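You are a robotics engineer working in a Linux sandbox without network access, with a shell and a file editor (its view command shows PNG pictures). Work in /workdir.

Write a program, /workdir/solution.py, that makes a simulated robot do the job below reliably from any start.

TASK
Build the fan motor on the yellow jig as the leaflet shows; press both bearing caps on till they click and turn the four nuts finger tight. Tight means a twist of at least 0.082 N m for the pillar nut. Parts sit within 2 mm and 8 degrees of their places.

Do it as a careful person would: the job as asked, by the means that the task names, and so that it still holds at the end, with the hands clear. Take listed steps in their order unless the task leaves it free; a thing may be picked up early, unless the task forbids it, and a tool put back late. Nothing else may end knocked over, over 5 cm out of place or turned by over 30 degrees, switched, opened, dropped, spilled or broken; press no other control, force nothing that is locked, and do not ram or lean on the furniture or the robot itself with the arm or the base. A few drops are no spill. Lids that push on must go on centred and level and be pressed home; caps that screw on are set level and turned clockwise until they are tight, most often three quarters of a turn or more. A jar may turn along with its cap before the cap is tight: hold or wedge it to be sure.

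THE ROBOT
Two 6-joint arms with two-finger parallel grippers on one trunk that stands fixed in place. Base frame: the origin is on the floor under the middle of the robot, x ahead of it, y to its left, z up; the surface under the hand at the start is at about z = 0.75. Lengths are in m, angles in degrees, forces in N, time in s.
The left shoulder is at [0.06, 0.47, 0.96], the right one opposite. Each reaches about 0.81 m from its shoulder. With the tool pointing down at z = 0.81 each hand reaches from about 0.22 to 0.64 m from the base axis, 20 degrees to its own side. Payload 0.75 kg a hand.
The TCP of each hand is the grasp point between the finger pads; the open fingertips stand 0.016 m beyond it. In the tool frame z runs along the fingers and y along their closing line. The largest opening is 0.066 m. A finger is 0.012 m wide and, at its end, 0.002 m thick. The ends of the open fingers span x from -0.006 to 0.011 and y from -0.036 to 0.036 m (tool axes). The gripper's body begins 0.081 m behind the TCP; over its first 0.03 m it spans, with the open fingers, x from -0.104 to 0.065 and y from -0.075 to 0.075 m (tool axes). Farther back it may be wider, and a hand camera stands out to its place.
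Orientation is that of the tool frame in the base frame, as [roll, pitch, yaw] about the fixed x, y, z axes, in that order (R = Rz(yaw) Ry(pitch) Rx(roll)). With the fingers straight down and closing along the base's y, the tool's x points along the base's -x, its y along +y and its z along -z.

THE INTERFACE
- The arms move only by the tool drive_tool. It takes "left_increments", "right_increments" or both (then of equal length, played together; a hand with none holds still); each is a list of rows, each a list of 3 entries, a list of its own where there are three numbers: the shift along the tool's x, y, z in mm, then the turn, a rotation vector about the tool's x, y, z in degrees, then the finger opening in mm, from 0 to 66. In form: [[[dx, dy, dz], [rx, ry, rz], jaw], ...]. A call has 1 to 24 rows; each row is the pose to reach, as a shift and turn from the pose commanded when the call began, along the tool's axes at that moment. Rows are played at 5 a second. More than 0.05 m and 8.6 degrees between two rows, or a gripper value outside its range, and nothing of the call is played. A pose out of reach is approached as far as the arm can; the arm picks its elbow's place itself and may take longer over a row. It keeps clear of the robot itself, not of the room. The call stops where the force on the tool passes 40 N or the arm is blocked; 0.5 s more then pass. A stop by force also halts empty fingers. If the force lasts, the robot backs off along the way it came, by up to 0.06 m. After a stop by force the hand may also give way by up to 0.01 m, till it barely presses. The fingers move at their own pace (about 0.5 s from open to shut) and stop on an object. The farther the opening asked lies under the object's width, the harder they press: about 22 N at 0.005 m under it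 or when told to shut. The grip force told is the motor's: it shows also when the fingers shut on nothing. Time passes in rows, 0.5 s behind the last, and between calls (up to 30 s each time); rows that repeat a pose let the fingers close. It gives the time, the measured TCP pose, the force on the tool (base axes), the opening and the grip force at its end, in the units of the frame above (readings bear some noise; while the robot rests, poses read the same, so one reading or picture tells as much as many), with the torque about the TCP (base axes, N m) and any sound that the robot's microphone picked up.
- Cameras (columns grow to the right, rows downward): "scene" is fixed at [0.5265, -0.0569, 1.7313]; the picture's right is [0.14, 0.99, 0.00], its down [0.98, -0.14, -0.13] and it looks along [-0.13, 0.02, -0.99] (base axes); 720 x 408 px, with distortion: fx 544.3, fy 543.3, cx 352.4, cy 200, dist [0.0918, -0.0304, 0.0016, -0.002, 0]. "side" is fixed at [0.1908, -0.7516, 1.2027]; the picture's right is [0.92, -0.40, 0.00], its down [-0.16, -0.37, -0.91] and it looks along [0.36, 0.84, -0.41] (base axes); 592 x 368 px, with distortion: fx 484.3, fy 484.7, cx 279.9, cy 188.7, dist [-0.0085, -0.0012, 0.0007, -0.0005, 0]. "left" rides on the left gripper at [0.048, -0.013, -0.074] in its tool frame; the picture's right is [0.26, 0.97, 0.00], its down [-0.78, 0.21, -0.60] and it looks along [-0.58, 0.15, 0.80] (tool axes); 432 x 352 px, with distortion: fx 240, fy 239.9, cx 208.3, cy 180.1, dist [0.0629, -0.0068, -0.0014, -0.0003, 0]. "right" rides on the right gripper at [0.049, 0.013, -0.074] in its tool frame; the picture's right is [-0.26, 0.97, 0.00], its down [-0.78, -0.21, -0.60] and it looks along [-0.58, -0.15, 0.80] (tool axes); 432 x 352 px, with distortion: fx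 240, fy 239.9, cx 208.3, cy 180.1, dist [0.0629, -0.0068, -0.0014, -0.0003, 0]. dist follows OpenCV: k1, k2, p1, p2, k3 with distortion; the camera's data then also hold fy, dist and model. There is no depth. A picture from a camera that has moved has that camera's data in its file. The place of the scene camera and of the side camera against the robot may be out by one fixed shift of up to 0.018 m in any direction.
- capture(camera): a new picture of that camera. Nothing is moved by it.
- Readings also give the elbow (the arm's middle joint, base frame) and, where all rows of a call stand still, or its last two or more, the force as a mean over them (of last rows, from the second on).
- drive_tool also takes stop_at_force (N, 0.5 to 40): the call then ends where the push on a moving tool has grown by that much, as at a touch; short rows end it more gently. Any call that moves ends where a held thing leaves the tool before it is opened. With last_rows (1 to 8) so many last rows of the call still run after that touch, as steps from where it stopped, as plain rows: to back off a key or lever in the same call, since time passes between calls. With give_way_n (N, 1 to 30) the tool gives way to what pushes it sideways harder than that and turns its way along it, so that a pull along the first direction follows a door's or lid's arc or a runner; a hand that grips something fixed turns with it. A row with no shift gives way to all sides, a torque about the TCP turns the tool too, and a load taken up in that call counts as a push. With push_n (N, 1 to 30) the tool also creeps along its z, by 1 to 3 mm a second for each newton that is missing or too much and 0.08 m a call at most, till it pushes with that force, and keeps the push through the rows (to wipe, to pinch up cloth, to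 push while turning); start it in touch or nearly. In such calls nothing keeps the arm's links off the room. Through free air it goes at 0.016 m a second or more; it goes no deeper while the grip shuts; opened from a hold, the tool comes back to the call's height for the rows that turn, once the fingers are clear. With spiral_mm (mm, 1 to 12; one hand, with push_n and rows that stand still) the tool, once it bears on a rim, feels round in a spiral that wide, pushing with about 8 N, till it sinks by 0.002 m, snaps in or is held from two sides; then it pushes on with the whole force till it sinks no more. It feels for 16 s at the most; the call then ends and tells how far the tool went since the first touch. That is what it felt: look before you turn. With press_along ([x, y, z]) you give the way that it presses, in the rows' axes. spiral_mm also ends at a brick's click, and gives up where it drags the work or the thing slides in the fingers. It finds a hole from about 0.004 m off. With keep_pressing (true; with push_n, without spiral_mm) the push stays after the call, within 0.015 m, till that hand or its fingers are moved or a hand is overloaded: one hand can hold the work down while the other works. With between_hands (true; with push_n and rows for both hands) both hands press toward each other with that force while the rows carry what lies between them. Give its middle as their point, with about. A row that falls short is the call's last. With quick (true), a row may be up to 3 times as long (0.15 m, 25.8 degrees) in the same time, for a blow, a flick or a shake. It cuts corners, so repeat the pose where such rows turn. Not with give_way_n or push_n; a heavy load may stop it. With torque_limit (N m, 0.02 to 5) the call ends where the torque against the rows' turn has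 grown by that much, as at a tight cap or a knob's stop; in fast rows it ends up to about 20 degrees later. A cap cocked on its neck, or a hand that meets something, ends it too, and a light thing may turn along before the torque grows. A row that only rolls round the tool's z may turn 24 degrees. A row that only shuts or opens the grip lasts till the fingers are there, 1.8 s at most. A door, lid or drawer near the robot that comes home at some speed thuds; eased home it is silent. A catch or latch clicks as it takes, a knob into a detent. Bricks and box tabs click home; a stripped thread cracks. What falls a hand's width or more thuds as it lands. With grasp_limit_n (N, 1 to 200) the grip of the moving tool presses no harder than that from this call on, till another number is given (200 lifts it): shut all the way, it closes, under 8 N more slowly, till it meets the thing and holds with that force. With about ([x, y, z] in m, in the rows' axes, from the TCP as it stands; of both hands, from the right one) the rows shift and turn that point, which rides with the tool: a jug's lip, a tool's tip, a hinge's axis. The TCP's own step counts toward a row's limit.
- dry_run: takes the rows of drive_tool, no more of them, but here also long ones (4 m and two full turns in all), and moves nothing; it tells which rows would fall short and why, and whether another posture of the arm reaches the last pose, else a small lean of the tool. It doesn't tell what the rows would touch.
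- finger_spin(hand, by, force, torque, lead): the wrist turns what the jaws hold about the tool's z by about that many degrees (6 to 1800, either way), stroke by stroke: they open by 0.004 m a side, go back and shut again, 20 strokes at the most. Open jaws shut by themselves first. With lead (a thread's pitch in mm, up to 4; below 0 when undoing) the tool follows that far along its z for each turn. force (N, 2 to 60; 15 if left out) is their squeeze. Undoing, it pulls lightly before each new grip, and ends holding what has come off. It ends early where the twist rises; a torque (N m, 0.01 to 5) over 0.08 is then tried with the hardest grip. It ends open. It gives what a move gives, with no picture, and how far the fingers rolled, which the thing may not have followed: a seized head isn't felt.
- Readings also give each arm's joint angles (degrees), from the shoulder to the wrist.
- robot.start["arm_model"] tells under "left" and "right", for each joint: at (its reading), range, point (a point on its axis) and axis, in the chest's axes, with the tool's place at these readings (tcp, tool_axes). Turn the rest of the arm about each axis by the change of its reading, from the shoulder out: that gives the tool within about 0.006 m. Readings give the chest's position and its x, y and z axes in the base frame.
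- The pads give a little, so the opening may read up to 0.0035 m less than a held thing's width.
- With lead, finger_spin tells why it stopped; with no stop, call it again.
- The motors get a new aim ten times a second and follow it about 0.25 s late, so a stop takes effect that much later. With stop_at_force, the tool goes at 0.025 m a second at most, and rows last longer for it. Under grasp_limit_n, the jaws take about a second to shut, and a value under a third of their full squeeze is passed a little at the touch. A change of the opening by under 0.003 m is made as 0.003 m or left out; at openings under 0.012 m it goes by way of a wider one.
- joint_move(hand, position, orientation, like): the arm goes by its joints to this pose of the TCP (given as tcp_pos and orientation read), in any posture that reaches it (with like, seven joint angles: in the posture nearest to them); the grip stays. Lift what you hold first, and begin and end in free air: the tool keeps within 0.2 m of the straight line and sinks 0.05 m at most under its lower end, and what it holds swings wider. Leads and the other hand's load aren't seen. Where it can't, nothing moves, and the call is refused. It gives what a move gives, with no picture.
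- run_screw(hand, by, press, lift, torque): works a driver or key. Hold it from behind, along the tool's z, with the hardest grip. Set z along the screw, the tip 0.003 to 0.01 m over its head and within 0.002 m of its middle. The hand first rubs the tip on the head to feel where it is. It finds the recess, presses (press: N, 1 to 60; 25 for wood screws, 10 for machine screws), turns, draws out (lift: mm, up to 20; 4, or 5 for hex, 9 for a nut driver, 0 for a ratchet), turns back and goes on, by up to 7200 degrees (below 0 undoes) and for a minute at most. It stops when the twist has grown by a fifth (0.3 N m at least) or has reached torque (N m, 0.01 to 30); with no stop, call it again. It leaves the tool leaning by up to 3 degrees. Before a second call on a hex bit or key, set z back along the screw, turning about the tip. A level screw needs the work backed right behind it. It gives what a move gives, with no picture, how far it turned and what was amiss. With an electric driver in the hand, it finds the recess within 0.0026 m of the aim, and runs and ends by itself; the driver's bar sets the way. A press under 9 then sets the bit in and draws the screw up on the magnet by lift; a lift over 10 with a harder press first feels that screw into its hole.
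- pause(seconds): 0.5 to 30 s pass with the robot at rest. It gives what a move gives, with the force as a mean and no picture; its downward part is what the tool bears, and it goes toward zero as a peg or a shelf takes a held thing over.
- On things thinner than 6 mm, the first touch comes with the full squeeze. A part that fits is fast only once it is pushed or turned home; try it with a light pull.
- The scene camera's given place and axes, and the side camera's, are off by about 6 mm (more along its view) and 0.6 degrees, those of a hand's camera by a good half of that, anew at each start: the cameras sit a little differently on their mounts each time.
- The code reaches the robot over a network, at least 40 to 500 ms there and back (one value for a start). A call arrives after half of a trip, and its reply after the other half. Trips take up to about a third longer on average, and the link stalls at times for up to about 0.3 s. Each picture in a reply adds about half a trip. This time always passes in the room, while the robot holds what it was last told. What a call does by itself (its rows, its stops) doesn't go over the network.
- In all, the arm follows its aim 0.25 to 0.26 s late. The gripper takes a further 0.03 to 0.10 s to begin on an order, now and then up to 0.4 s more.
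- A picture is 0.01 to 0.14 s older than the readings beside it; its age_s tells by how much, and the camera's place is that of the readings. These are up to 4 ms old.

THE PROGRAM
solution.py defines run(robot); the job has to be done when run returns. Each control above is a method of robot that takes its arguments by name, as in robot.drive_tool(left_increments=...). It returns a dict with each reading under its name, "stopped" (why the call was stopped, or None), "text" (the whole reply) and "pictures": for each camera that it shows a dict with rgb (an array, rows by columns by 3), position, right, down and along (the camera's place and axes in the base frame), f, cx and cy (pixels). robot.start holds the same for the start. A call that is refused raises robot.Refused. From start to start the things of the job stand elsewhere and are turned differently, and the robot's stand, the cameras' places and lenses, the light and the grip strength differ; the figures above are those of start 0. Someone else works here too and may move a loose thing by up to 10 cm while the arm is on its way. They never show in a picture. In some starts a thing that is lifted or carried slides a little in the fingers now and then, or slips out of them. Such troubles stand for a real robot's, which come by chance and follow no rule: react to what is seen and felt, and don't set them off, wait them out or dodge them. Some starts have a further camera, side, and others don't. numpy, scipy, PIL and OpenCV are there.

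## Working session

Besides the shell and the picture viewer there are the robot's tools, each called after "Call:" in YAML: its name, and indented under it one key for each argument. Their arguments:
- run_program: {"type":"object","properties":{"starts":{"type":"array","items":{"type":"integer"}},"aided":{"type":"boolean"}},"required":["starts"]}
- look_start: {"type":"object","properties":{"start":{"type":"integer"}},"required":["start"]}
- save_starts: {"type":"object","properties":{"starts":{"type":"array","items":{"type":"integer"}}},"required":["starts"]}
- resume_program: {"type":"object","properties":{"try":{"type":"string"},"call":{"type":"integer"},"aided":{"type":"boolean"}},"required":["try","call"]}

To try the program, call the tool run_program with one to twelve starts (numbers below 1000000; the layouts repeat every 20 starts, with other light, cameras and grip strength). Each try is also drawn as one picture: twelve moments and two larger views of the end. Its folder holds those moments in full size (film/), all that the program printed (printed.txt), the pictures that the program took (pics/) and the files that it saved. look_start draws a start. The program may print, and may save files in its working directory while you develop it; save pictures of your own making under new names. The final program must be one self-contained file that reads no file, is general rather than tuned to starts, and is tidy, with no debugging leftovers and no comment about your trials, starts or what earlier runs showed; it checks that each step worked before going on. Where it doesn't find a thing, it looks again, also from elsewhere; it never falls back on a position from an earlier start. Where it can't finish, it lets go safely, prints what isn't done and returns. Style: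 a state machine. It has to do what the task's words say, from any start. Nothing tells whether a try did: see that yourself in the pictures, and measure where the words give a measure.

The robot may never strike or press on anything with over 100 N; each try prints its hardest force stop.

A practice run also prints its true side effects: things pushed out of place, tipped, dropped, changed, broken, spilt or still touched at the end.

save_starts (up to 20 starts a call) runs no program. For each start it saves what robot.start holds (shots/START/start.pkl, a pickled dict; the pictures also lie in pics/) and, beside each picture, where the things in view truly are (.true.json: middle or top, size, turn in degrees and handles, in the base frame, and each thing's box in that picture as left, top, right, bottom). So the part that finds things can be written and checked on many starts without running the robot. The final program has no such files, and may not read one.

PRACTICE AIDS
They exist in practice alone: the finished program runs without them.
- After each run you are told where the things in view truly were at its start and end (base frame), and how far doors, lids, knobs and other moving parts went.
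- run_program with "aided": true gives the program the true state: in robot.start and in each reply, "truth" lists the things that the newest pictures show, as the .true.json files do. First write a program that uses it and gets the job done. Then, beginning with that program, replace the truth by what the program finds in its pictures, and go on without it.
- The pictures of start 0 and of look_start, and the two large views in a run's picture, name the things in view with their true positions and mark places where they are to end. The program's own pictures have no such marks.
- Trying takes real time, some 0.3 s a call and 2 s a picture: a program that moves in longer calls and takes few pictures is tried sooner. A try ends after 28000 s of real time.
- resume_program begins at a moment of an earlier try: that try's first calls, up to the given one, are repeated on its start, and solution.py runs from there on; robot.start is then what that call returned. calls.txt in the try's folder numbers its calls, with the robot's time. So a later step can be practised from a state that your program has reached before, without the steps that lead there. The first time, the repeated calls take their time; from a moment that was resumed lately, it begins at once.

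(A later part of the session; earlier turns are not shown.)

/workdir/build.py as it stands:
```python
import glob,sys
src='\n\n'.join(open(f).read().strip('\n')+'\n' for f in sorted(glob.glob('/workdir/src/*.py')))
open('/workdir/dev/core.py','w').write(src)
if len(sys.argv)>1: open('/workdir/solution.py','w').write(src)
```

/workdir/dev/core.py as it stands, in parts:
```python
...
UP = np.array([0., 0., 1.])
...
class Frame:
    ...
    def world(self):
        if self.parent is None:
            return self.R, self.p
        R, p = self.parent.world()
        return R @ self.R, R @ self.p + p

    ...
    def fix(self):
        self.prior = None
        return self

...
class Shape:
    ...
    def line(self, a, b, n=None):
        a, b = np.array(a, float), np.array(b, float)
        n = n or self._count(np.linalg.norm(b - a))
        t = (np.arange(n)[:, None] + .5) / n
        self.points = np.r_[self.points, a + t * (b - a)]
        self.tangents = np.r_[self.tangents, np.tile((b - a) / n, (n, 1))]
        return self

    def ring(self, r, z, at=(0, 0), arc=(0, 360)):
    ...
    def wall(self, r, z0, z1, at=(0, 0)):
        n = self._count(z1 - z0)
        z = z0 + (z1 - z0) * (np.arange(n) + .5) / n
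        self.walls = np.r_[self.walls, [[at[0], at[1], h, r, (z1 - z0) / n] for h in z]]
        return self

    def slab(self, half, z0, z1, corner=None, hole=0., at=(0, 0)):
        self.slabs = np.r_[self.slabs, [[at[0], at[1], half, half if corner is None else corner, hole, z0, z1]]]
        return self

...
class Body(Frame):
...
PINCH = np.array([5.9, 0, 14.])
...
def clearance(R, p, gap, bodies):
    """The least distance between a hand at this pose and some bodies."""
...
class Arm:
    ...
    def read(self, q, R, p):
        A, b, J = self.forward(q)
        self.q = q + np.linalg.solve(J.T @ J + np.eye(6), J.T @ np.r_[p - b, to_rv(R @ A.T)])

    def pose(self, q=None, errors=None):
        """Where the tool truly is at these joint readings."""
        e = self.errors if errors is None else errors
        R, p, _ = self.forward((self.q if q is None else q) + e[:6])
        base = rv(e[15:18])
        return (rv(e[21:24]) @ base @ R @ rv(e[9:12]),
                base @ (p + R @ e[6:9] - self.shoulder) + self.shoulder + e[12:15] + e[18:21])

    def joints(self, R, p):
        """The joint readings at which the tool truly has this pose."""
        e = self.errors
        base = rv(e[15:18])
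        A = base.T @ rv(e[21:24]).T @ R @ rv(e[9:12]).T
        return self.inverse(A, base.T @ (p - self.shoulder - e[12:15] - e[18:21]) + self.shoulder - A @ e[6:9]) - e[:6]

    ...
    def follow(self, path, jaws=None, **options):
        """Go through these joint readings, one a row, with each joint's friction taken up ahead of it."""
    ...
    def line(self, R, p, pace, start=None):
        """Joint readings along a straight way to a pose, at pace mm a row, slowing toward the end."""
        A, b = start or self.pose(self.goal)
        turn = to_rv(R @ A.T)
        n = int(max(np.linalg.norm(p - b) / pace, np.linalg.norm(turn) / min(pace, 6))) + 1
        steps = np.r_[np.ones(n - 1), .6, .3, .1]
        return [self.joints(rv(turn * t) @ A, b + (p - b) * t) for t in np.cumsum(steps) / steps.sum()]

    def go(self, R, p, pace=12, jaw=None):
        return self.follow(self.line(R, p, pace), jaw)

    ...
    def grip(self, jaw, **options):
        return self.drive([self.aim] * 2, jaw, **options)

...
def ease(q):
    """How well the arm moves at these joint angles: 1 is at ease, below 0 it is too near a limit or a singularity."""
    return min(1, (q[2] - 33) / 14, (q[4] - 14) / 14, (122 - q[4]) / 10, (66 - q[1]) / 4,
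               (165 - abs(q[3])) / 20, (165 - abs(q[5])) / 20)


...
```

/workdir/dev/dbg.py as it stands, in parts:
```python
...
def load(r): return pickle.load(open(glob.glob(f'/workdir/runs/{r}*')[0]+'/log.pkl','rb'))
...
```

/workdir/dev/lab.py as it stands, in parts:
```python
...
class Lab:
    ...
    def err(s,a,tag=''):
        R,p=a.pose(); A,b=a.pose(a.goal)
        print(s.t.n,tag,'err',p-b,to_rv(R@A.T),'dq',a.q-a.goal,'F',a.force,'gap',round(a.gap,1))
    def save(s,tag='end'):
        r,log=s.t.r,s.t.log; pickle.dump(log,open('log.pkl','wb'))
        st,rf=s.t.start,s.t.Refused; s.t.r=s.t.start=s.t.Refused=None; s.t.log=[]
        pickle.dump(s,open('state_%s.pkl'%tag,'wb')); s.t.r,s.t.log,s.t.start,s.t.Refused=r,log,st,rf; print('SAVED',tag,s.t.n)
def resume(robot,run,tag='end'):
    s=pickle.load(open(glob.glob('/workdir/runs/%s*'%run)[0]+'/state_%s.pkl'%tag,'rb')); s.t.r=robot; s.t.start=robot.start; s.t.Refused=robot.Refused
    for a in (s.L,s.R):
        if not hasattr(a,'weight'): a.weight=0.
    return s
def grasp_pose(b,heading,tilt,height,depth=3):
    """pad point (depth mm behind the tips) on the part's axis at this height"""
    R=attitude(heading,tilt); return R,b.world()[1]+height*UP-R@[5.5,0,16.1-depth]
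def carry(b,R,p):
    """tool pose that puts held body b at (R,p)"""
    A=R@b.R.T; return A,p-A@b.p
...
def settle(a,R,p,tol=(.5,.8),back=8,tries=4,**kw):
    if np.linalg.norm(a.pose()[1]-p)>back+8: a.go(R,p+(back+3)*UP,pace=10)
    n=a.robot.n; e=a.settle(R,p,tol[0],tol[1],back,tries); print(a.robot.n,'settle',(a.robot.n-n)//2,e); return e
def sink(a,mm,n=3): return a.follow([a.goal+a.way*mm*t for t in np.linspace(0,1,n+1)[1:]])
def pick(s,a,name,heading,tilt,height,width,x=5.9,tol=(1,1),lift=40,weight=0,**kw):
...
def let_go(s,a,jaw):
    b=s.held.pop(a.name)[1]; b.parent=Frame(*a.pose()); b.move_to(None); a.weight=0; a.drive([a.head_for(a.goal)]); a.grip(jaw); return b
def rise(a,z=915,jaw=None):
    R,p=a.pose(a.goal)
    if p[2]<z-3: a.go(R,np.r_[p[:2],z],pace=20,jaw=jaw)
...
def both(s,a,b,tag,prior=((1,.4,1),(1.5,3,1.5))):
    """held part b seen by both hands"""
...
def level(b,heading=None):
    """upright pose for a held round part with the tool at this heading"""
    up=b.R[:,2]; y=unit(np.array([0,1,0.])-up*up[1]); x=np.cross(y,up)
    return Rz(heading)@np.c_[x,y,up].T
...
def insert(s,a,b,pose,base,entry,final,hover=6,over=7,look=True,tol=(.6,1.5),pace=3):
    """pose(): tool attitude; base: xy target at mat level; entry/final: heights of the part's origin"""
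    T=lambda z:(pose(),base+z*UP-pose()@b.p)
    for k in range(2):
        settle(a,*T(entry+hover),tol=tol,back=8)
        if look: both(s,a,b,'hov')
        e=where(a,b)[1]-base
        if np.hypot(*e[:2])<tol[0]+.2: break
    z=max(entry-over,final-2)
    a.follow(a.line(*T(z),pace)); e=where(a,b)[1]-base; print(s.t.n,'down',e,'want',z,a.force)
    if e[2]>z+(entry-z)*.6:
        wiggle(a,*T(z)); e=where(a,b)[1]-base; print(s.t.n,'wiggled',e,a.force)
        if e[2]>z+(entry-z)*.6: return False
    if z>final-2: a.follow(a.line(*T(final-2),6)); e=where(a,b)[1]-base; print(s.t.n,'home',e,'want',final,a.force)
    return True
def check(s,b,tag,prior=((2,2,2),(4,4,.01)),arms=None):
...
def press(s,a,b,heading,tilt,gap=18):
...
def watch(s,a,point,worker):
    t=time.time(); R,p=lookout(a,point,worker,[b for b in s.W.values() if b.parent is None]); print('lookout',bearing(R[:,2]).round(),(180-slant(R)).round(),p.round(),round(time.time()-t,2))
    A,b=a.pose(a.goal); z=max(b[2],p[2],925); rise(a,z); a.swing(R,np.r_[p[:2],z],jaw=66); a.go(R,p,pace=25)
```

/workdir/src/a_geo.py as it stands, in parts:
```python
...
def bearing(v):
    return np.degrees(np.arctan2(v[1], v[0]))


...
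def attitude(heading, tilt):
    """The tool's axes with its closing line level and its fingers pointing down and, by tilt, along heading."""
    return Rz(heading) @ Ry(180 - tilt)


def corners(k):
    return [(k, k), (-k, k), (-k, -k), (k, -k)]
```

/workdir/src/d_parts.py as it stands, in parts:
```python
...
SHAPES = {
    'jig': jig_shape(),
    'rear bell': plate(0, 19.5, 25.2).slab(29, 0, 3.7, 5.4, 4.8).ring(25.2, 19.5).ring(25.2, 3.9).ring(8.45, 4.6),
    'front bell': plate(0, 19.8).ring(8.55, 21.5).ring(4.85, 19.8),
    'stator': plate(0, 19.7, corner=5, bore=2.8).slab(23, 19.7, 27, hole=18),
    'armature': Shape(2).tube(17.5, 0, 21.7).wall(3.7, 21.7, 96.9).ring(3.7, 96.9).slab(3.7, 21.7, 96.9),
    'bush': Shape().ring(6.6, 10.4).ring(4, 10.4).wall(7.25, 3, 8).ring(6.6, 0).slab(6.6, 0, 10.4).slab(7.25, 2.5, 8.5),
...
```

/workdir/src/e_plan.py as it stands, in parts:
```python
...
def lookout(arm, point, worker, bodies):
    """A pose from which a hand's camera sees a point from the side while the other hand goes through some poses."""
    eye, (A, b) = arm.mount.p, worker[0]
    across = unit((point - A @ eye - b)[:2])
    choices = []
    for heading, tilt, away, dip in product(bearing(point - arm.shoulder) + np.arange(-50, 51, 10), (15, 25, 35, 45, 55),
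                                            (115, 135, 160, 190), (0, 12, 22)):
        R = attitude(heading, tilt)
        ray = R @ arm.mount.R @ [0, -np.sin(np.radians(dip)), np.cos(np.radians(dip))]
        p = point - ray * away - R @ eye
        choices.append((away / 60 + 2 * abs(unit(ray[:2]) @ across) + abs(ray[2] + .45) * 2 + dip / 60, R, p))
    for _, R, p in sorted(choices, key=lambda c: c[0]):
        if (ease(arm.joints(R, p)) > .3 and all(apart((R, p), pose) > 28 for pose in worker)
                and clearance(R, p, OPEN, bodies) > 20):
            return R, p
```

```bash
cd /workdir; sed -i 's/(115, 135, 160, 190), (0, 12, 22)/(140, 155, 170, 190, 220), (0, 12, 22)/; s/> 28 for pose/> 20 for pose/' src/e_plan.py; python build.py; cat > solution.py <<'E'
import sys; sys.path.insert(0,'/workdir/dev')
from lab import *
def run(robot):
    s=resume(robot,'033','over'); L,R,W=s.L,s.R,s.W; J=W['jig'].p; a=W['armature']; b=W['spacer']
    top=a.world()[0]@[0,0,96.9]+a.world()[1]; base=np.r_[top[:2],J[2]]; e=top[2]-J[2]
    T=lambda z:(level(b,-45),base+z*UP-level(b,-45)@b.p)
    R.go(R.pose(R.goal)[0],R.pose(R.goal)[1]+[0,-40,0],pace=20)
    watch(s,R,top,[T(z) for z in (139,160,100,64)])
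    ok=insert(s,L,b,lambda:level(b,-45),base,e,66,hover=5,over=8,tol=(.5,1.5)); print(ok)
    both(s,L,b,'down')
    if ok:
        let_go(s,L,22); A,p=L.pose(L.goal); L.go(A,p+90*UP,pace=10); b.R=np.eye(3); b.p=base+64.3*UP; check(s,b,'spacer',((1,1,2),(1,1,.01))); b.fix()
    s.save()
E
```

```text
(no output)
```

Call:
resume_program:
  try: "033_start9"
  call: 251

```text
start 9: the program ran to its end; ended at 364 s after 27 calls; force stops 0; side effects: none; picture: runs/034_start9/film.png
truly, at the start (base frame, m): rear end bell middle [0.475, 0.075, 0.768], turned -90.0 degrees; front end bell middle [0.475, -0.195, 0.769], turned -90.0 degrees; stator middle [0.585, 0.075, 0.778], turned -90.0 degrees; armature middle [0.595, 0.165, 0.825], turned -90.0 degrees; nylon spacer middle [0.595, 0.215, 0.764], turned -90.0 degrees; shaft bush middle [0.455, 0.155, 0.763], turned -90.0 degrees; felt ring middle [0.455, 0.208, 0.762], turned -90.0 degrees; shaft bush middle [0.455, -0.275, 0.763], turned -90.0 degrees; felt ring middle [0.455, -0.328, 0.762], turned -90.0 degrees; fibre washer middle [0.57, -0.175, 0.769], turned -90.0 degrees; fibre washer middle [0.57, -0.223, 0.769], turned -90.0 degrees; fibre washer middle [0.57, -0.271, 0.769], turned -90.0 degrees; fibre washer middle [0.57, -0.319, 0.769], turned -90.0 degrees; bearing cap middle [0.515, 0.175, 0.764], turned -90.0 degrees; bearing cap middle [0.515, -0.295, 0.764], turned -90.0 degrees; pillar nut middle [0.62, -0.175, 0.769], turned -90.0 degrees
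truly, at the end (base frame, m): rear end bell middle [0.521, -0.06, 0.792], turned -90.0 degrees; front end bell middle [0.475, -0.195, 0.769], turned -90.0 degrees; stator middle [0.52, -0.061, 0.812], turned -90.0 degrees; armature middle [0.521, -0.062, 0.833], turned -88.0 degrees; nylon spacer middle [0.521, -0.062, 0.831], turned -66.0 degrees; shaft bush middle [0.455, -0.275, 0.763], turned -90.0 degrees; felt ring middle [0.455, -0.328, 0.762], turned -90.0 degrees; fibre washer middle [0.57, -0.175, 0.769], turned -90.0 degrees; fibre washer middle [0.57, -0.223, 0.769], turned -90.0 degrees; fibre washer middle [0.57, -0.271, 0.769], turned -90.0 degrees; fibre washer middle [0.57, -0.319, 0.769], turned -90.0 degrees; bearing cap middle [0.515, -0.295, 0.764], turned -90.0 degrees; pillar nut middle [0.62, -0.175, 0.769], turned -90.0 degrees; pillar nut middle [0.62, -0.223, 0.769], turned -90.0 degrees; pillar nut middle [0.62, -0.271, 0.769], turned -90.0 degrees; pillar nut middle [0.62, -0.319, 0.769], turned -90.0 degrees
lookout 52.0 35.0 [ 444. -127.  932.] 0.09
259 settle 2 [-0.1   0.15 -0.1 ]
261 both hov 0.71/0.51 0.81/0.67 sur [-0.16  0.25  0.04] slid [ 0.21  0.14 -0.22] [ 0.08  1.05 -0.08] at [  0.67  -0.74 143.79] [ 1.1   0.76 20.15]
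267 settle 3 [0.25 0.09 0.15]
269 both hov 0.70/0.46 0.81/0.69 sur [-0.11  0.23 -0.13] slid [ 0.11  0.18 -0.12] [-0.05  0.33  0.05] at [  0.97  -1.01 143.79] [ 0.48  0.26 20.2 ]
270 down [ -2.06   0.24 130.19] want 131.52940009562178 [ 0.5 -0.9  2.5]
271 home [-0.02 -0.15 66.64] want 66 [-2.2  0.8  5.1]
True
273 both down 0.66/0.49 0.83/0.71 sur [-0.11  0.27 -0.26] slid [-0.    0.17  0.29] [ 0.21 -0.47 -0.22] at [ 1.14 -1.56 65.63] [-0.85  0.04 20.02]
278 check spacer 0.72/0.00 0.82/0.83 at [ 0.74 -1.43 64.98] [-0.05 -0.18  0.  ]
SAVED end 278
```

```bash
cd /workdir; ls runs/034_start9/*.png; python - <<'E'
import cv2,numpy as np
a=cv2.imread('runs/034_start9/o269_hov.png'); b=cv2.imread('runs/034_start9/o278_spacer.png')
b=cv2.resize(b,None,fx=a.shape[1]/b.shape[1],fy=a.shape[1]/b.shape[1]); cv2.imwrite('v/a.png',np.vstack([a,b]))
E
python - <<'E'
import json
for t in json.load(open('/workdir/shots/0/pics/000_scene.true.json')) if 0 else []: pass
import glob; f=glob.glob('/workdir/shots/0/**/*scene*.true.json',recursive=True); d=json.load(open(f[0]))
for t in (d if isinstance(d,list) else d.get('things',d)): print({k:v for k,v in t.items() if k!='box'})
E
```

```text
runs/034_start9/film.png
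runs/034_start9/o261_hov.png
runs/034_start9/o269_hov.png
runs/034_start9/o273_down.png
runs/034_start9/o278_spacer.png
{'name': 'rear end bell', 'centre': [0.475, 0.075, 0.768], 'size': [0.058, 0.058, 0.02], 'yaw': -90.0, 'tilt': 0, 'foot_top_z': [0.758, 0.778]}
{'name': 'front end bell', 'centre': [0.475, -0.195, 0.769], 'size': [0.058, 0.058, 0.022], 'yaw': -90.0, 'tilt': 0, 'foot_top_z': [0.758, 0.78]}
{'name': 'stator', 'centre': [0.585, 0.075, 0.778], 'size': [0.058, 0.058, 0.036], 'yaw': -90.0, 'tilt': 0, 'foot_top_z': [0.76, 0.796]}
{'name': 'armature', 'centre': [0.595, 0.165, 0.825], 'size': [0.035, 0.035, 0.128], 'yaw': -90.0, 'tilt': 0, 'foot_top_z': [0.761, 0.889]}
{'name': 'nylon spacer', 'centre': [0.595, 0.215, 0.764], 'size': [0.015, 0.015, 0.013], 'yaw': -90.0, 'tilt': 0, 'foot_top_z': [0.758, 0.771]}
{'name': 'shaft bush', 'centre': [0.455, 0.155, 0.763], 'size': [0.015, 0.015, 0.011], 'yaw': -90.0, 'tilt': 0, 'foot_top_z': [0.758, 0.769]}
{'name': 'felt ring', 'centre': [0.455, 0.208, 0.762], 'size': [0.023, 0.023, 0.008], 'yaw': -90.0, 'tilt': 0, 'foot_top_z': [0.758, 0.766]}
{'name': 'shaft bush', 'centre': [0.455, -0.275, 0.763], 'size': [0.015, 0.015, 0.011], 'yaw': -90.0, 'tilt': 0, 'foot_top_z': [0.758, 0.769]}
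{'name': 'felt ring', 'centre': [0.455, -0.328, 0.762], 'size': [0.023, 0.023, 0.008], 'yaw': -90.0, 'tilt': 0, 'foot_top_z': [0.758, 0.766]}
{'name': 'fibre washer', 'centre': [0.57, -0.175, 0.769], 'size': [0.013, 0.013, 0.003], 'yaw': -90.0, 'tilt': 0, 'foot_top_z': [0.768, 0.771]}
{'name': 'fibre washer', 'centre': [0.57, -0.223, 0.769], 'size': [0.013, 0.013, 0.003], 'yaw': -90.0, 'tilt': 0, 'foot_top_z': [0.768, 0.771]}
{'name': 'fibre washer', 'centre': [0.57, -0.271, 0.769], 'size': [0.013, 0.013, 0.003], 'yaw': -90.0, 'tilt': 0, 'foot_top_z': [0.768, 0.771]}
{'name': 'fibre washer', 'centre': [0.57, -0.319, 0.769], 'size': [0.013, 0.013, 0.003], 'yaw': -90.0, 'tilt': 0, 'foot_top_z': [0.768, 0.771]}
{'name': 'bearing cap', 'centre': [0.515, 0.175, 0.764], 'size': [0.029, 0.029, 0.013], 'yaw': -90.0, 'tilt': 0, 'foot_top_z': [0.758, 0.771]}
{'name': 'bearing cap', 'centre': [0.515, -0.295, 0.764], 'size': [0.029, 0.029, 0.013], 'yaw': -90.0, 'tilt': 0, 'foot_top_z': [0.758, 0.771]}
{'name': 'pillar nut', 'centre': [0.62, -0.175, 0.769], 'size': [0.012, 0.014, 0.018], 'yaw': -90.0, 'tilt': 0, 'foot_top_z': [0.76, 0.778]}
```

View /workdir/v/a.png

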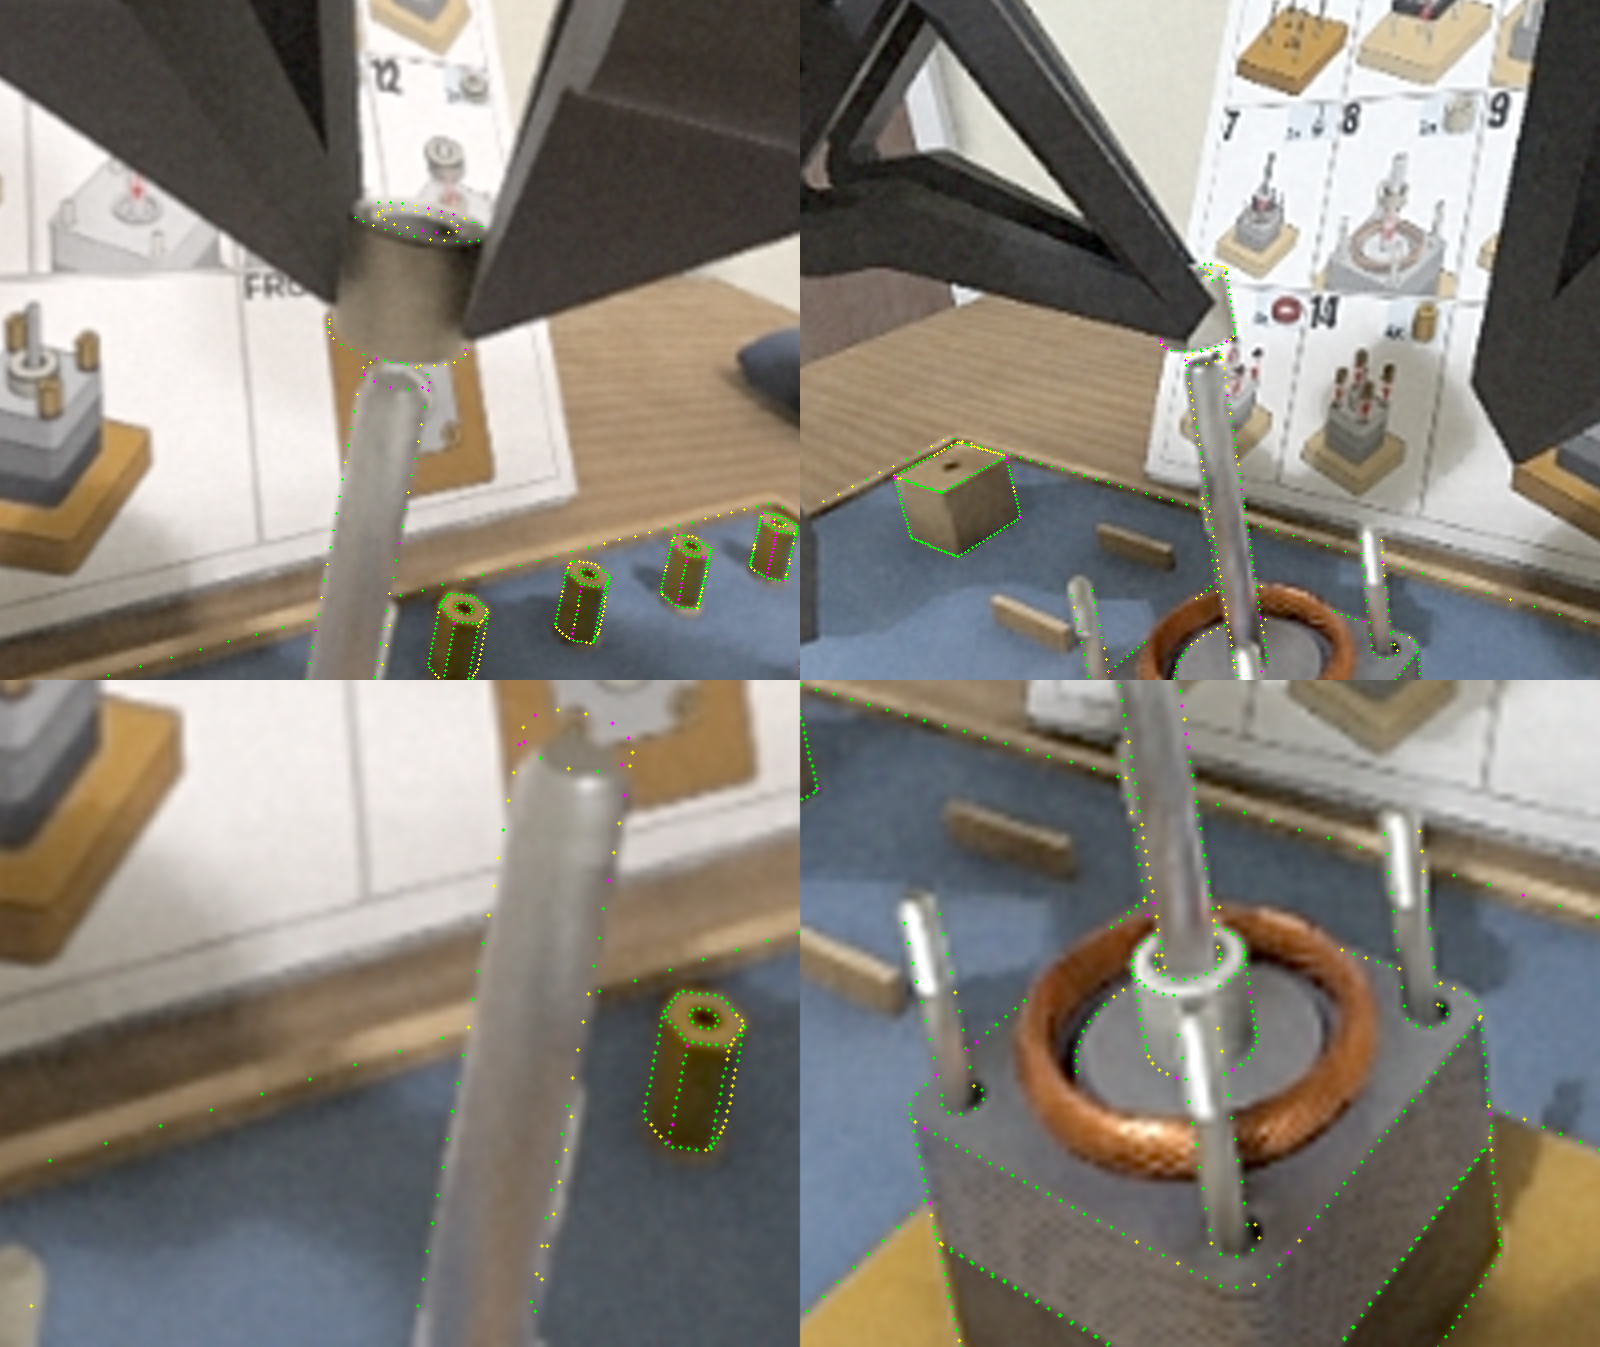

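```bash
cd /workdir; python - <<'E'
f='src/d_parts.py'; s=open(f).read()
s=s.replace("wall(3.7, 21.7, 96.9).ring(3.7, 96.9).slab(3.7, 21.7, 96.9)","wall(3.55, 21.7, 94.5).ring(2.4, 96.9).slab(3.5, 21.7, 96)")
open(f,'w').write(s)
f='dev/lab.py'; s=open(f).read()
s=s.replace("        if not hasattr(a,'weight'): a.weight=0.\n","        if not hasattr(a,'weight'): a.weight=0.\n    for b in s.W.values():\n        k=b.name.rstrip('LR0123')\n        if k in SHAPES: b.shape=SHAPES[k]\n")
s=s.replace("    a.follow(a.line(*T(z),pace)); e=","    sink(a,entry+hover-z,int((entry+hover-z)/pace)+1); e=")
open(f,'w').write(s)
E
python build.py; cat > solution.py <<'E'
import sys; sys.path.insert(0,'/workdir/dev')
from lab import *
def run(robot):
    s=resume(robot,'034'); L,R,W=s.L,s.R,s.W; J=W['jig'].p; a=W['armature']
    A=attitude(0,28); wk=[(A,J+(z+10)*UP-A@PINCH) for z in (95,150,63)]
    rise(L,935); watch(s,L,J+100*UP,wk)
    b=pick(s,R,'front bell',0,28,10,58,lift=45,weight=.6); s.err(R,'up')
    base=np.r_[W['stator'].p[:2],J[2]]; top=a.world()[0]@[0,0,96.9]+a.world()[1]
    A,p=carry(b,np.eye(3),base+150*UP)
    R.go(A,np.r_[R.pose()[1][:2],p[2]],pace=20); R.go(A,p,pace=20); both(s,R,b,'over')
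    settle(R,*carry(b,np.eye(3),np.r_[top[:2],J[2]+128]),tol=(1,1.5)); sink(R,14,4); s.err(R,'shaft'); s.save('shaft')
    ok=insert(s,R,b,lambda:b.R.T,base,95.3,63); print(ok)
    if ok:
        let_go(s,R,66); rise(R,925); b.R=np.eye(3); b.p=base+63*UP; check(s,b,'front',((1,1,2),(1,1,2))); b.fix(); check(s,a,'arm',((.5,.5,.5),(1,1,.01))); a.fix()
    s.save()
E
```

```text
(no output)
```

Call:
resume_program:
  try: "034_start9"
  call: 278

```text
start 9: the program ran to its end; ended at 407 s after 38 calls; force stops 0; side effects: none; picture: runs/035_start9/film.png
truly, at the start (base frame, m): rear end bell middle [0.475, 0.075, 0.768], turned -90.0 degrees; front end bell middle [0.475, -0.195, 0.769], turned -90.0 degrees; stator middle [0.585, 0.075, 0.778], turned -90.0 degrees; armature middle [0.595, 0.165, 0.825], turned -90.0 degrees; nylon spacer middle [0.595, 0.215, 0.764], turned -90.0 degrees; shaft bush middle [0.455, 0.155, 0.763], turned -90.0 degrees; felt ring middle [0.455, 0.208, 0.762], turned -90.0 degrees; shaft bush middle [0.455, -0.275, 0.763], turned -90.0 degrees; felt ring middle [0.455, -0.328, 0.762], turned -90.0 degrees; fibre washer middle [0.57, -0.175, 0.769], turned -90.0 degrees; fibre washer middle [0.57, -0.223, 0.769], turned -90.0 degrees; fibre washer middle [0.57, -0.271, 0.769], turned -90.0 degrees; fibre washer middle [0.57, -0.319, 0.769], turned -90.0 degrees; bearing cap middle [0.515, 0.175, 0.764], turned -90.0 degrees; bearing cap middle [0.515, -0.295, 0.764], turned -90.0 degrees; pillar nut middle [0.62, -0.175, 0.769], turned -90.0 degrees
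truly, at the end (base frame, m): rear end bell middle [0.52, -0.06, 0.792], turned -90.0 degrees; front end bell middle [0.519, -0.061, 0.833], turned -90.0 degrees; stator middle [0.52, -0.061, 0.812], turned -90.0 degrees; armature middle [0.521, -0.062, 0.833], turned -88.0 degrees; nylon spacer middle [0.521, -0.062, 0.831], turned -66.0 degrees; shaft bush middle [0.455, -0.275, 0.763], turned -90.0 degrees; felt ring middle [0.455, -0.328, 0.762], turned -90.0 degrees; fibre washer middle [0.57, -0.175, 0.769], turned -90.0 degrees; fibre washer middle [0.57, -0.223, 0.769], turned -90.0 degrees; fibre washer middle [0.57, -0.271, 0.769], turned -90.0 degrees; fibre washer middle [0.57, -0.319, 0.769], turned -90.0 degrees; bearing cap middle [0.515, -0.295, 0.764], turned -90.0 degrees; pillar nut middle [0.62, -0.175, 0.769], turned -90.0 degrees; pillar nut middle [0.62, -0.223, 0.769], turned -90.0 degrees; pillar nut middle [0.62, -0.271, 0.769], turned -90.0 degrees; pillar nut middle [0.62, -0.319, 0.769], turned -90.0 degrees
lookout -89.0 45.0 [508.  53. 921.] 0.11
283 see pre 0.79 surprise [ 0.29 -0.32  0.09] [-0.06  0.04  0.02] ('front bell', np.float64(0.83))
286 settle 1 [0.12 0.48 0.04]
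gap 57.6 22.7 [0.44 0.06 3.66]
289 see up 0.78 surprise [0.04 0.12 0.18] [-0.03  0.02 -0.02] ('front bell', np.float64(0.85))
in hand [10.    0.   24.81] [ 9.67  0.   24.81] [ 0.01 -0.08  0.33]
289 up err [-1.21  0.19  0.75] [-0.07  0.12  0.31] dq [ 0.06 -0.22  0.17  0.28  0.04 -0.5 ] F [ 1.2  2.3 -3.3] gap 57.6
293 both over 0.80/0.84 0.72/0.67 sur [ 0.08  0.21 -0.05] slid [-0.09  0.02  0.18] [ 0.02 -0.06  0.02] at [ -2.17  -0.72 148.21] [-0.17  0.43  0.06]
296 settle 1 [-0.64  0.36 -0.33]
297 shaft err [-0.11  0.83  0.49] [0.13 0.18 0.21] dq [-0.03  0.06 -0.26  0.36  0.1  -0.39] F [0.2 0.1 1.1] gap 57.6
SAVED shaft 297
301 settle 2 [ 0.1  -0.24  0.57]
303 both hov 0.76/0.82 0.72/0.72 sur [ 0.19  0.05 -0.07] slid [ 0.03 -0.01 -0.04] [0.09 0.06 0.04] at [ -1.08  -1.2  101.55] [-0.05  0.12 -0.09]
305 settle 1 [-0.3   0.33  0.05]
307 both hov 0.78/0.81 0.73/0.74 sur [ 0.08  0.14 -0.1 ] slid [-0.01  0.01  0.02] [ 0.01 -0.01 -0.01] at [ -1.07  -1.05 101.09] [-0.05  0.08 -0.23]
308 down [-0.27  0.96 88.58] want 88.3 [-1.6 -1.   2. ]
309 home [ 0.02  0.92 64.08] want 63 [-0.9 -0.7  3.8]
True
314 check front 0.75/0.73 0.77/0.83 at [-0.7  -0.84 63.56] [-0.29 -0.26 -0.2 ]
316 check arm 0.76/0.67 0.80/0.57 at [ 0.92 -1.45 42.25] [-0.13 -0.41  2.9 ]
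SAVED end 316
```

```bash
cd /workdir; cat >> dev/lab.py <<'E'
def thread(s,a,o,b,heading,final,jaw,tol=.4,first=True):
    W=s.W; J=W['jig'].p; m=W['armature']
    def axis(z): R,p=m.world(); return p+R[:,2]*(J[2]+z-p[2])
    top=m.world()[1][2]+96.9-J[2]
    T=lambda z:(level(b,heading),axis(z)-level(b,heading)@b.p)
    a.go(a.pose(a.goal)[0],np.r_[a.pose()[1][:2],T(160)[1][2]],pace=20); a.go(*T(160),pace=20); both(s,a,b,'over',((1,.4,1),(2,4,2)))
    ok=insert(s,a,b,lambda:level(b,heading),np.r_[axis(top)[:2],J[2]],top,final,hover=4,over=8,tol=(tol,1.5)); print(ok)
    if ok:
        let_go(s,a,jaw); A,p=a.pose(a.goal); a.go(A,p+25*UP,pace=8); a.go(A,p+70*UP,pace=15,jaw=45); b.R=np.eye(3); b.p=axis(final); check(s,b,b.name,((1,1,2),(2,2,.01))); b.fix()
    return ok
E
cat > solution.py <<'E'
import sys; sys.path.insert(0,'/workdir/dev')
from lab import *
def run(robot):
    s=resume(robot,'035'); L,R,W=s.L,s.R,s.W; J=W['jig'].p; a=W['armature']
    A=attitude(42,28); wk=[(A,J+(z+6)*UP-A@PINCH) for z in (139,160,110,83)]
    B=[W[k] for k in ('jig','front bell')]
    print([round(clearance(A,J+(83+5)*UP-A@[7,0,16.1],g,B),1) for g in (19,27,34)])
    watch(s,L,J+130*UP,wk)
    b=pick(s,R,'bushR',20,28,5,14.5,x=7,lift=45)
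    if thread(s,R,L,b,42,83.3,20):
        s.save('bush')
        b=pick(s,R,'feltR',20,28,4,23,x=7,lift=45,grasp_limit_n=2)
        if thread(s,R,L,b,42,85,28,tol=.8):
            R.grip(45,grasp_limit_n=200); s.save('felt')
            b=pick(s,R,'capR',20,28,7,29.4,x=7,lift=45)
            thread(s,R,L,b,42,84.5,35,tol=.6)
    s.save()
E
```

```text
(no output)
```

Call:
resume_program:
  try: "035_start9"
  call: 316

```text
start 9: the program ran to its end; ended at 524 s after 95 calls; force stops 0; side effects: none; picture: runs/036_start9/film.png
truly, at the start (base frame, m): rear end bell middle [0.475, 0.075, 0.768], turned -90.0 degrees; front end bell middle [0.475, -0.195, 0.769], turned -90.0 degrees; stator middle [0.585, 0.075, 0.778], turned -90.0 degrees; armature middle [0.595, 0.165, 0.825], turned -90.0 degrees; nylon spacer middle [0.595, 0.215, 0.764], turned -90.0 degrees; shaft bush middle [0.455, 0.155, 0.763], turned -90.0 degrees; felt ring middle [0.455, 0.208, 0.762], turned -90.0 degrees; shaft bush middle [0.455, -0.275, 0.763], turned -90.0 degrees; felt ring middle [0.455, -0.328, 0.762], turned -90.0 degrees; fibre washer middle [0.57, -0.175, 0.769], turned -90.0 degrees; fibre washer middle [0.57, -0.223, 0.769], turned -90.0 degrees; fibre washer middle [0.57, -0.271, 0.769], turned -90.0 degrees; fibre washer middle [0.57, -0.319, 0.769], turned -90.0 degrees; bearing cap middle [0.515, 0.175, 0.764], turned -90.0 degrees; bearing cap middle [0.515, -0.295, 0.764], turned -90.0 degrees; pillar nut middle [0.62, -0.175, 0.769], turned -90.0 degrees
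truly, at the end (base frame, m): rear end bell middle [0.52, -0.06, 0.792], turned -90.0 degrees; front end bell middle [0.52, -0.061, 0.833], turned -90.0 degrees; stator middle [0.52, -0.061, 0.812], turned -90.0 degrees; armature middle [0.52, -0.061, 0.833], turned -88.0 degrees; nylon spacer middle [0.52, -0.061, 0.831], turned -66.0 degrees; shaft bush middle [0.52, -0.061, 0.847], turned -69.0 degrees; felt ring middle [0.519, -0.061, 0.848], turned -66.0 degrees; fibre washer middle [0.57, -0.175, 0.769], turned -90.0 degrees; fibre washer middle [0.57, -0.223, 0.769], turned -90.0 degrees; fibre washer middle [0.57, -0.271, 0.769], turned -90.0 degrees; fibre washer middle [0.57, -0.319, 0.769], turned -90.0 degrees; bearing cap middle [0.52, -0.061, 0.85], turned -65.0 degrees; pillar nut middle [0.62, -0.175, 0.769], turned -90.0 degrees; pillar nut middle [0.62, -0.223, 0.769], turned -90.0 degrees; pillar nut middle [0.62, -0.271, 0.769], turned -90.0 degrees; pillar nut middle [0.62, -0.319, 0.769], turned -90.0 degrees
0.06 -0.75 21.79]
340 settle 2 [-0.27 -0.15  0.67]
342 both hov 0.72/0.68 0.78/0.64 sur [ 0.09 -0.02 -0.13] slid [ 0.05 -0.01 -0.12] [ 0.05 -0.04 -0.03] at [ -0.18  -2.78 143.13] [-0.23 -0.02 21.97]
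344 settle 1 [ 0.28 -0.21  0.1 ]
346 both hov 0.72/0.69 0.77/0.56 sur [ 0.05 -0.02 -0.04] slid [-0.04 -0.03  0.07] [ 0.03 -0.01 -0.02] at [ -0.11  -2.33 142.85] [-0.12 -0.11 21.66]
347 down [ -0.28  -0.68 130.75] want 131.15081918306907 [0.4 1.6 1.4]
348 home [ 0.21  1.08 84.79] want 83.3 [ 0.4 -1.   5.9]
True
354 check bushR 0.76/0.71 0.64/0.54 at [ 0.21 -1.25 83.8 ] [-0.19 -1.13 -0.  ]
SAVED bush 354
357 see pre 0.76 surprise [0.31 0.19 0.5 ] [0.02 0.1  0.17] ('feltR', np.float64(0.84))
360 settle 1 [-0.53  0.76  0.81]
gap 20.2 2.4 [0.49 0.05 1.59]
363 see up 0.7 surprise [ 0.02 -0.01  0.18] [-0.   -0.04  0.07] ('feltR', np.float64(0.6))
in hand [ 6.86  0.   19.15] [ 6.27 -0.27 19.05] [ 1.21 -0.26  0.33]
367 both over 0.62/0.45 0.76/0.82 sur [-0.49  0.09 -0.29] slid [ 0.12 -0.18 -0.08] [-0.17  0.36  0.09] at [ -1.49  -1.06 157.57] [-0.34  0.86 21.97]
371 settle 2 [0.14 0.41 0.11]
373 both hov 0.63/0.53 0.76/0.38 sur [-0.21  0.2  -0.14] slid [-0.28 -0.26  0.53] [ 0.33 -0.77 -0.16] at [  0.06  -1.51 142.12] [-0.34 -0.71 21.91]
374 down [  0.39   1.72 129.41] want 131.15081918306907 [0.7 0.9 1.3]
375 home [ 0.02  0.64 85.6 ] want 85 [0.4 0.2 2.8]
True
381 check feltR 0.76/0.81 0.68/0.63 at [-0.29 -1.21 85.6 ] [-0.8 -0.6 -0. ]
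SAVED felt 382
385 see pre 0.85 surprise [-0.05  0.18  0.54] [-0.    0.21  0.09] ('capR', np.float64(0.9))
388 settle 1 [-0.42  0.03  0.42]
gap 28.1 22.0 [0.49 0.25 1.27]
391 see up 0.79 surprise [0.18 0.06 0.22] [0.04 0.01 0.04] ('capR', np.float64(0.76))
in hand [ 9.49  0.   22.56] [ 8.83 -0.09 22.27] [-0.38 -0.47 -0.4 ]
395 both over 0.72/0.76 0.75/0.71 sur [-0.07 -0.02 -0.16] slid [-0.23 -0.03  0.53] [-0.86 -0.21  0.46] at [ -1.65  -0.91 158.3 ] [ 0.96  0.41 21.98]
397 settle 1 [-0.09 -0.28 -0.64]
399 both hov 0.66/0.68 0.75/0.62 sur [-0.    0.19 -0.08] slid [-0.14  0.01  0.27] [-0.04 -0.37  0.02] at [ -0.69  -1.86 141.83] [ 0.19 -0.17 21.85]
401 settle 1 [ 0.09  0.11 -0.81]
403 both hov 0.68/0.74 0.74/0.41 sur [-0.06  0.09  0.1 ] slid [-0.08 -0.08  0.19] [ 0.4  -0.19 -0.21] at [ -0.09  -1.84 141.57] [-0.22 -0.26 21.87]
404 down [ -0.6    0.93 131.02] want 131.15081918306907 [0.  0.6 1.4]
405 home [-0.83  1.02 85.18] want 84.5 [2.5 3.1 2.3]
True
411 check capR 0.76/0.67 0.71/0.61 at [-0.3  -0.54 84.74] [ 0.17  1.53 -0.  ]
SAVED end 411
```

```bash
cd /workdir
cd dev; cat > k8.py <<'E'
from lab import *
s=pickle.load(open('../runs/036_start9/state_end.pkl','rb')); L,R,W=s.L,s.R,s.W; J=W['jig'].p
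B=[W[k] for k in ('armature','front bell','capR')]
hs=np.arange(-150,151,10)
for k,c in enumerate(corners(22.5)):
    N=[Body(SHAPES['nut'],p=J+[*d,86.5]) for d in corners(22.5) if d!=c]
    for a in (R,L):
        for t in (0,10,15,20,25,30,35,40,45,50):
            row=''
            for h in hs:
                A=attitude(h,t); p=J+[*c,98]-A@[5.9,0,16.1]; e=ease(a.joints(A,p))
                if e<0: row+='.'; continue
                cl=clearance(A,p,20,B+N); row+='x' if cl<1.5 else (str(min(int(cl),9)) if e>.4 else '-')
            if row.strip('.'): print(c,a.name[0],'%2d'%t,row)
print(' '*19+''.join('|' if h%90==0 else ' ' for h in hs))
E
python k8.py
```

```text
(22.5, 22.5) r 20 ..................---..........
(22.5, 22.5) r 25 ................xxx693x........
(22.5, 22.5) r 30 ...............xxxx683xx.......
(22.5, 22.5) r 35 ..............xxxxx672xxx......
(22.5, 22.5) r 40 ..............xxxxx662xxx......
(22.5, 22.5) r 45 ..............xxxxx332xxxx.....
(22.5, 22.5) r 50 .............xxxxxx.-2xxxx.....
(22.5, 22.5) l 35 ..........--...................
(22.5, 22.5) l 40 ........6654xx.................
(22.5, 22.5) l 45 .......-76532x.................
(22.5, 22.5) l 50 .......876-11xx................
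(-22.5, 22.5) r 15 ...............--1xxxxxx.......
(-22.5, 22.5) r 20 ..............-65511xxxxxx.....
(-22.5, 22.5) r 25 ..............876541xxxxxx.....
(-22.5, 22.5) r 30 .............-876563xxxxxxx....
(-22.5, 22.5) r 35 .............99766651xxxxxx....
(-22.5, 22.5) r 40 .............99876654xxxxxx....
(-22.5, 22.5) r 45 .............998766--1xxxxx....
(-22.5, 22.5) r 50 .............99876-..xxxxxx....
(-22.5, 22.5) l 30 ........99999-.................
(-22.5, 22.5) l 35 .......9999999-................
(-22.5, 22.5) l 40 ......899999999................
(-22.5, 22.5) l 45 ......899999999-...............
(-22.5, 22.5) l 50 .....7999-.-9998...............
(-22.5, -22.5) r 10 ............xx357999998751x....
(-22.5, -22.5) r 15 ...........xx2567999999754xx...
(-22.5, -22.5) r 20 ...........xx45679999997653x...
(-22.5, -22.5) r 25 ...........x455689999997655-...
(-22.5, -22.5) r 30 ...........-5556899999986555...
(-22.5, -22.5) r 35 ...........-5567899999987655...
(-22.5, -22.5) r 40 ...........45567999999987655...
(-22.5, -22.5) r 45 ...........4566799-.-9997665...
(-22.5, -22.5) r 50 ...........4567899-..9998765...
(-22.5, -22.5) l 40 ........xx34-..................
(-22.5, -22.5) l 45 .......xxx345-.................
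(-22.5, -22.5) l 50 ......xxxx1456.................
(22.5, -22.5) r 15 ................xxxxxxx........
(22.5, -22.5) r 20 ..............xxxxxxxx35-......
(22.5, -22.5) r 25 .............xxxxxxxx2556......
(22.5, -22.5) r 30 .............xxxxxxx15556-.....
(22.5, -22.5) r 35 .............xxxxxxx455678.....
(22.5, -22.5) r 40 ............-xxxxxx2456679.....
(22.5, -22.5) r 45 ............-xxxxxx-456789.....
(22.5, -22.5) r 50 ............2xxxxx..-56789.....
(22.5, -22.5) l 45 ..........--...................
(22.5, -22.5) l 50 ........xx11-..................
                         |        |        |      
```

```bash
cd /workdir; for r in 010 011; do cat runs/${r}_start8/solution.py | cut -c1-220; tail -12 runs/${r}_start8/printed.txt | cut -c1-200; done
```

```text
import sys; sys.path.insert(0,'/workdir/dev')
from lab import *
def run(robot):
    s=resume(robot,'006'); L,R,W=s.L,s.R,s.W
    for n in ('jig','rear bell'): W[n].shape=SHAPES[n]
    b=pick(s,R,'nut0',0,25,13,12)
    top=W['jig'].p+[-22.5,-22.5,95.3]
    R.go(R.pose()[0],R.pose()[1]+80*UP,pace=25)
    R.swing(*carry(b,Rz(72),top+15*UP)); s.see(R,[b.loosen(.5,2)],tag='over')
    L.swing(attitude(-60,40),np.array([470,10,870.])); s.see(L,tag='obs')
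    settle(R,*carry(b,Rz(72),top+1*UP),tol=(.5,1.5)); s.see(L,tag='obs')
    for d in (-3,-6,-9,-12):
        R.go(*carry(b,Rz(72),top+d*UP),pace=3); A,p=where(R,b); print(d,p-top,to_rv(A),R.force)
    s.see(L,tag='on'); s.see(R,[b.loosen(1,3)],tag='on'); print(b.world()[1]-top)
    s.save()
39 see over 0.88 surprise [-1.24  1.1   0.71] [ 0.29 -0.06  0.05] ('nut0', np.float64(0.86))
41 see obs 0.76 surprise [0.53 0.16 0.42] [ 0.02  0.07 -0.08]
46 settle 5 [-0.01 -0.19 -0.15]
47 see obs 0.73 surprise [ 0.12 -0.05 -0.  ] [ 0.03  0.02 -0.05]
-3 [ 0.55 -0.26 -0.43] [-0.09 -0.4  72.13] [-0.6 -0.8  4.5]
-6 [ 0.83 -0.22 -2.61] [-0.05 -0.62 72.14] [-0.9 -1.6  6. ]
-9 [ 0.95 -0.17 -2.68] [ 0.06 -0.64 72.06] [-2.8 -2.5  9.5]
-12 [ 1.23 -0.05 -2.96] [ 0.16 -0.62 72.  ] [-10.   -7.8  12. ]
52 see on 0.74 surprise [-0.23 -0.06  0.12] [ 0.03  0.04 -0.07]
53 see on 0.86 surprise [-0.37 -0.02 -0.1 ] [-0.05  0.03  0.06] ('nut0', np.float64(0.86))
[-0.16 -0.46 -3.51]
SAVED end 53
import sys; sys.path.insert(0,'/workdir/dev')
from lab import *
def run(robot):
    s=resume(robot,'010'); L,R,W=s.L,s.R,s.W
    b=W['nut0']; top=W['jig'].p+[-22.5,-22.5,95.3]
    def pose(h,z): A=attitude(h,25); return A,top+(z+13)*UP-A@[5.9,0,16.1]
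    arc=lambda h0,h1,z,n=9:[R.joints(*pose(h,z)) for h in np.linspace(h0,h1,n+1)[1:]]
    z=-3.4
    for k in range(13):
        if k: R.grip(0)
        g=R.gap
        R.follow(arc(72,12,z-3)); A,p=R.pose(); e=p+A@[5.9,0,16.1]-top-13*UP; F,T,g2=R.force,R.torque,R.gap
        if not k: let_go(s,R,21)
        else: R.grip(21)
        R.follow(arc(12,72,z)); A,p=R.pose(); e2=p+A@[5.9,0,16.1]-top-13*UP
        print(k,'gap %.1f %.1f'%(g,g2),e,F,T[2],'back',e2)
        if k%3==0:
            b.R=Rz(72); b.p=top+z*UP; s.see(R,[b.loosen((.3,.3,2),(1,1,10))],tag='n',quiet=True); z=b.p[2]-top[2]; print('   nut',b.p-top,to_rv(b.R),R.reply['clock'])
    s.save()
5 gap 11.3 11.3 [ 1.55  0.19 -4.24] [-4.9 -5.9  2.5] 0.04 back [ 1.5  -0.08 -3.66]
6 gap 11.3 11.3 [ 1.7   0.22 -3.74] [-3.9 -4.4  1.4] 0.02 back [ 1.32 -0.25 -3.44]
   nut [ 0.01 -0.11 -4.8 ] [-0.25  0.07 70.51] 134.9
7 gap 11.3 11.3 [ 1.71  0.15 -4.3 ] [-4.9 -5.9  2.7] 0.03 back [-0.22 -0.09 -3.97]
8 gap 11.3 11.3 [ 1.12  0.03 -4.39] [-2.8 -4.   1.3] 0.05 back [ 0.76 -0.22 -4.09]
9 gap 11.3 11.3 [ 1.26  0.26 -4.38] [-4.6 -5.3  2.7] 0.02 back [ 0.5  -0.42 -4.21]
   nut [ 0.03 -0.1  -5.39] [-0.4   0.13 71.07] 156.7
10 gap 11.3 11.3 [ 1.26  0.13 -4.45] [-4.2 -5.5  2.2] 0.05 back [ 0.8  -0.86 -3.85]
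11 gap 11.3 11.3 [ 1.02  0.11 -4.16] [-5.3 -5.4  3.3] 0.04 back [ 0.85 -0.26 -5.46]
12 gap 11.3 11.3 [ 1.59  0.36 -5.41] [-1.1 -1.6 -1.2] 0.02 back [ 1.39 -0.2  -5.08]
   nut [-0.03 -0.12 -5.73] [-0.27  0.1  71.  ] 178.9
SAVED end 109
```

```bash
cd /workdir; cat >> dev/lab.py <<'E'
def gp(P,h,t,height,x): A=attitude(h,t); return A,P+height*UP-A@[x,0,16.1]
def best_heading(a,P,t,height,x,gaps,B,ups=(0,60)):
    out=[]
    for h in bearing(P-a.shoulder)+np.arange(-80,81,8):
        A,p=gp(P,h,t,height,x); e=min(ease(a.joints(A,p+z*UP)) for z in ups)
        if e>0: out.append((min(e,min(clearance(A,p,g,B) for g in gaps)/6)-abs(h-bearing(P-a.shoulder))/500,h))
    return max(out,default=(-9,0))
def plan(s,a,b,seat,height,x,width,tilts=range(16,52,4)):
    B=[o for o in s.W.values() if o is not b]; t0=time.time(); out=[]
    for t in tilts:
        u,v=best_heading(a,b.p,t,height,x,[width+12],B),best_heading(a,seat,t,height,x,[width,width+5],B); out.append((min(u[0],v[0])-t/400,t,u[1],v[1]))
    print('plan',np.array(max(out)),round(time.time()-t0,2)); return max(out)[1:]
E
cat > solution.py <<'E'
import sys; sys.path.insert(0,'/workdir/dev')
from lab import *
def run(robot):
    s=resume(robot,'036'); L,R,W=s.L,s.R,s.W; J=W['jig'].p
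    R.grip(18); press(s,R,W['capR'],42,28); rise(R,900); R.grip(45); check(s,W['capR'],'pressed'); W['capR'].fix(); s.save('pressed')
    for k,c in enumerate([(22.5,22.5),(-22.5,22.5),(22.5,-22.5),(-22.5,-22.5)]):
        b=W['washer%d'%k]; base=J+[*c,0]
        t,h1,h2=plan(s,R,b,base+88*UP,-.5,7.5,13)
        T=lambda z:(level(b,h2),base+z*UP-level(b,h2)@b.p)
        rise(R,925); pick(s,R,b.name,h1,t,-.5,13,x=7.5,lift=30,tol=(.8,.7))
        watch(s,L,base+95*UP,[T(z) for z in (95,88,155)])
        R.go(R.pose(R.goal)[0],np.r_[R.pose()[1][:2],T(155)[1][2]],pace=20); R.go(*T(155),pace=20); R.go(*T(112),pace=15); both(s,R,b,'over',((1,.4,1),(3,6,3)))
        ok=insert(s,R,b,lambda:level(b,h2),base,95.3,90,hover=4,over=7,tol=(.5,1.5)); print(ok)
        if not ok: break
        let_go(s,R,19); A,p=R.pose(R.goal); R.go(A,p+70*UP,pace=10); b.R=np.eye(3); b.p=base+83.6*UP; check(s,b,b.name,((1,1,2),(2,2,.01))); b.fix(); s.save('w%d'%k)
    s.save()
E
```

```text
(no output)
```

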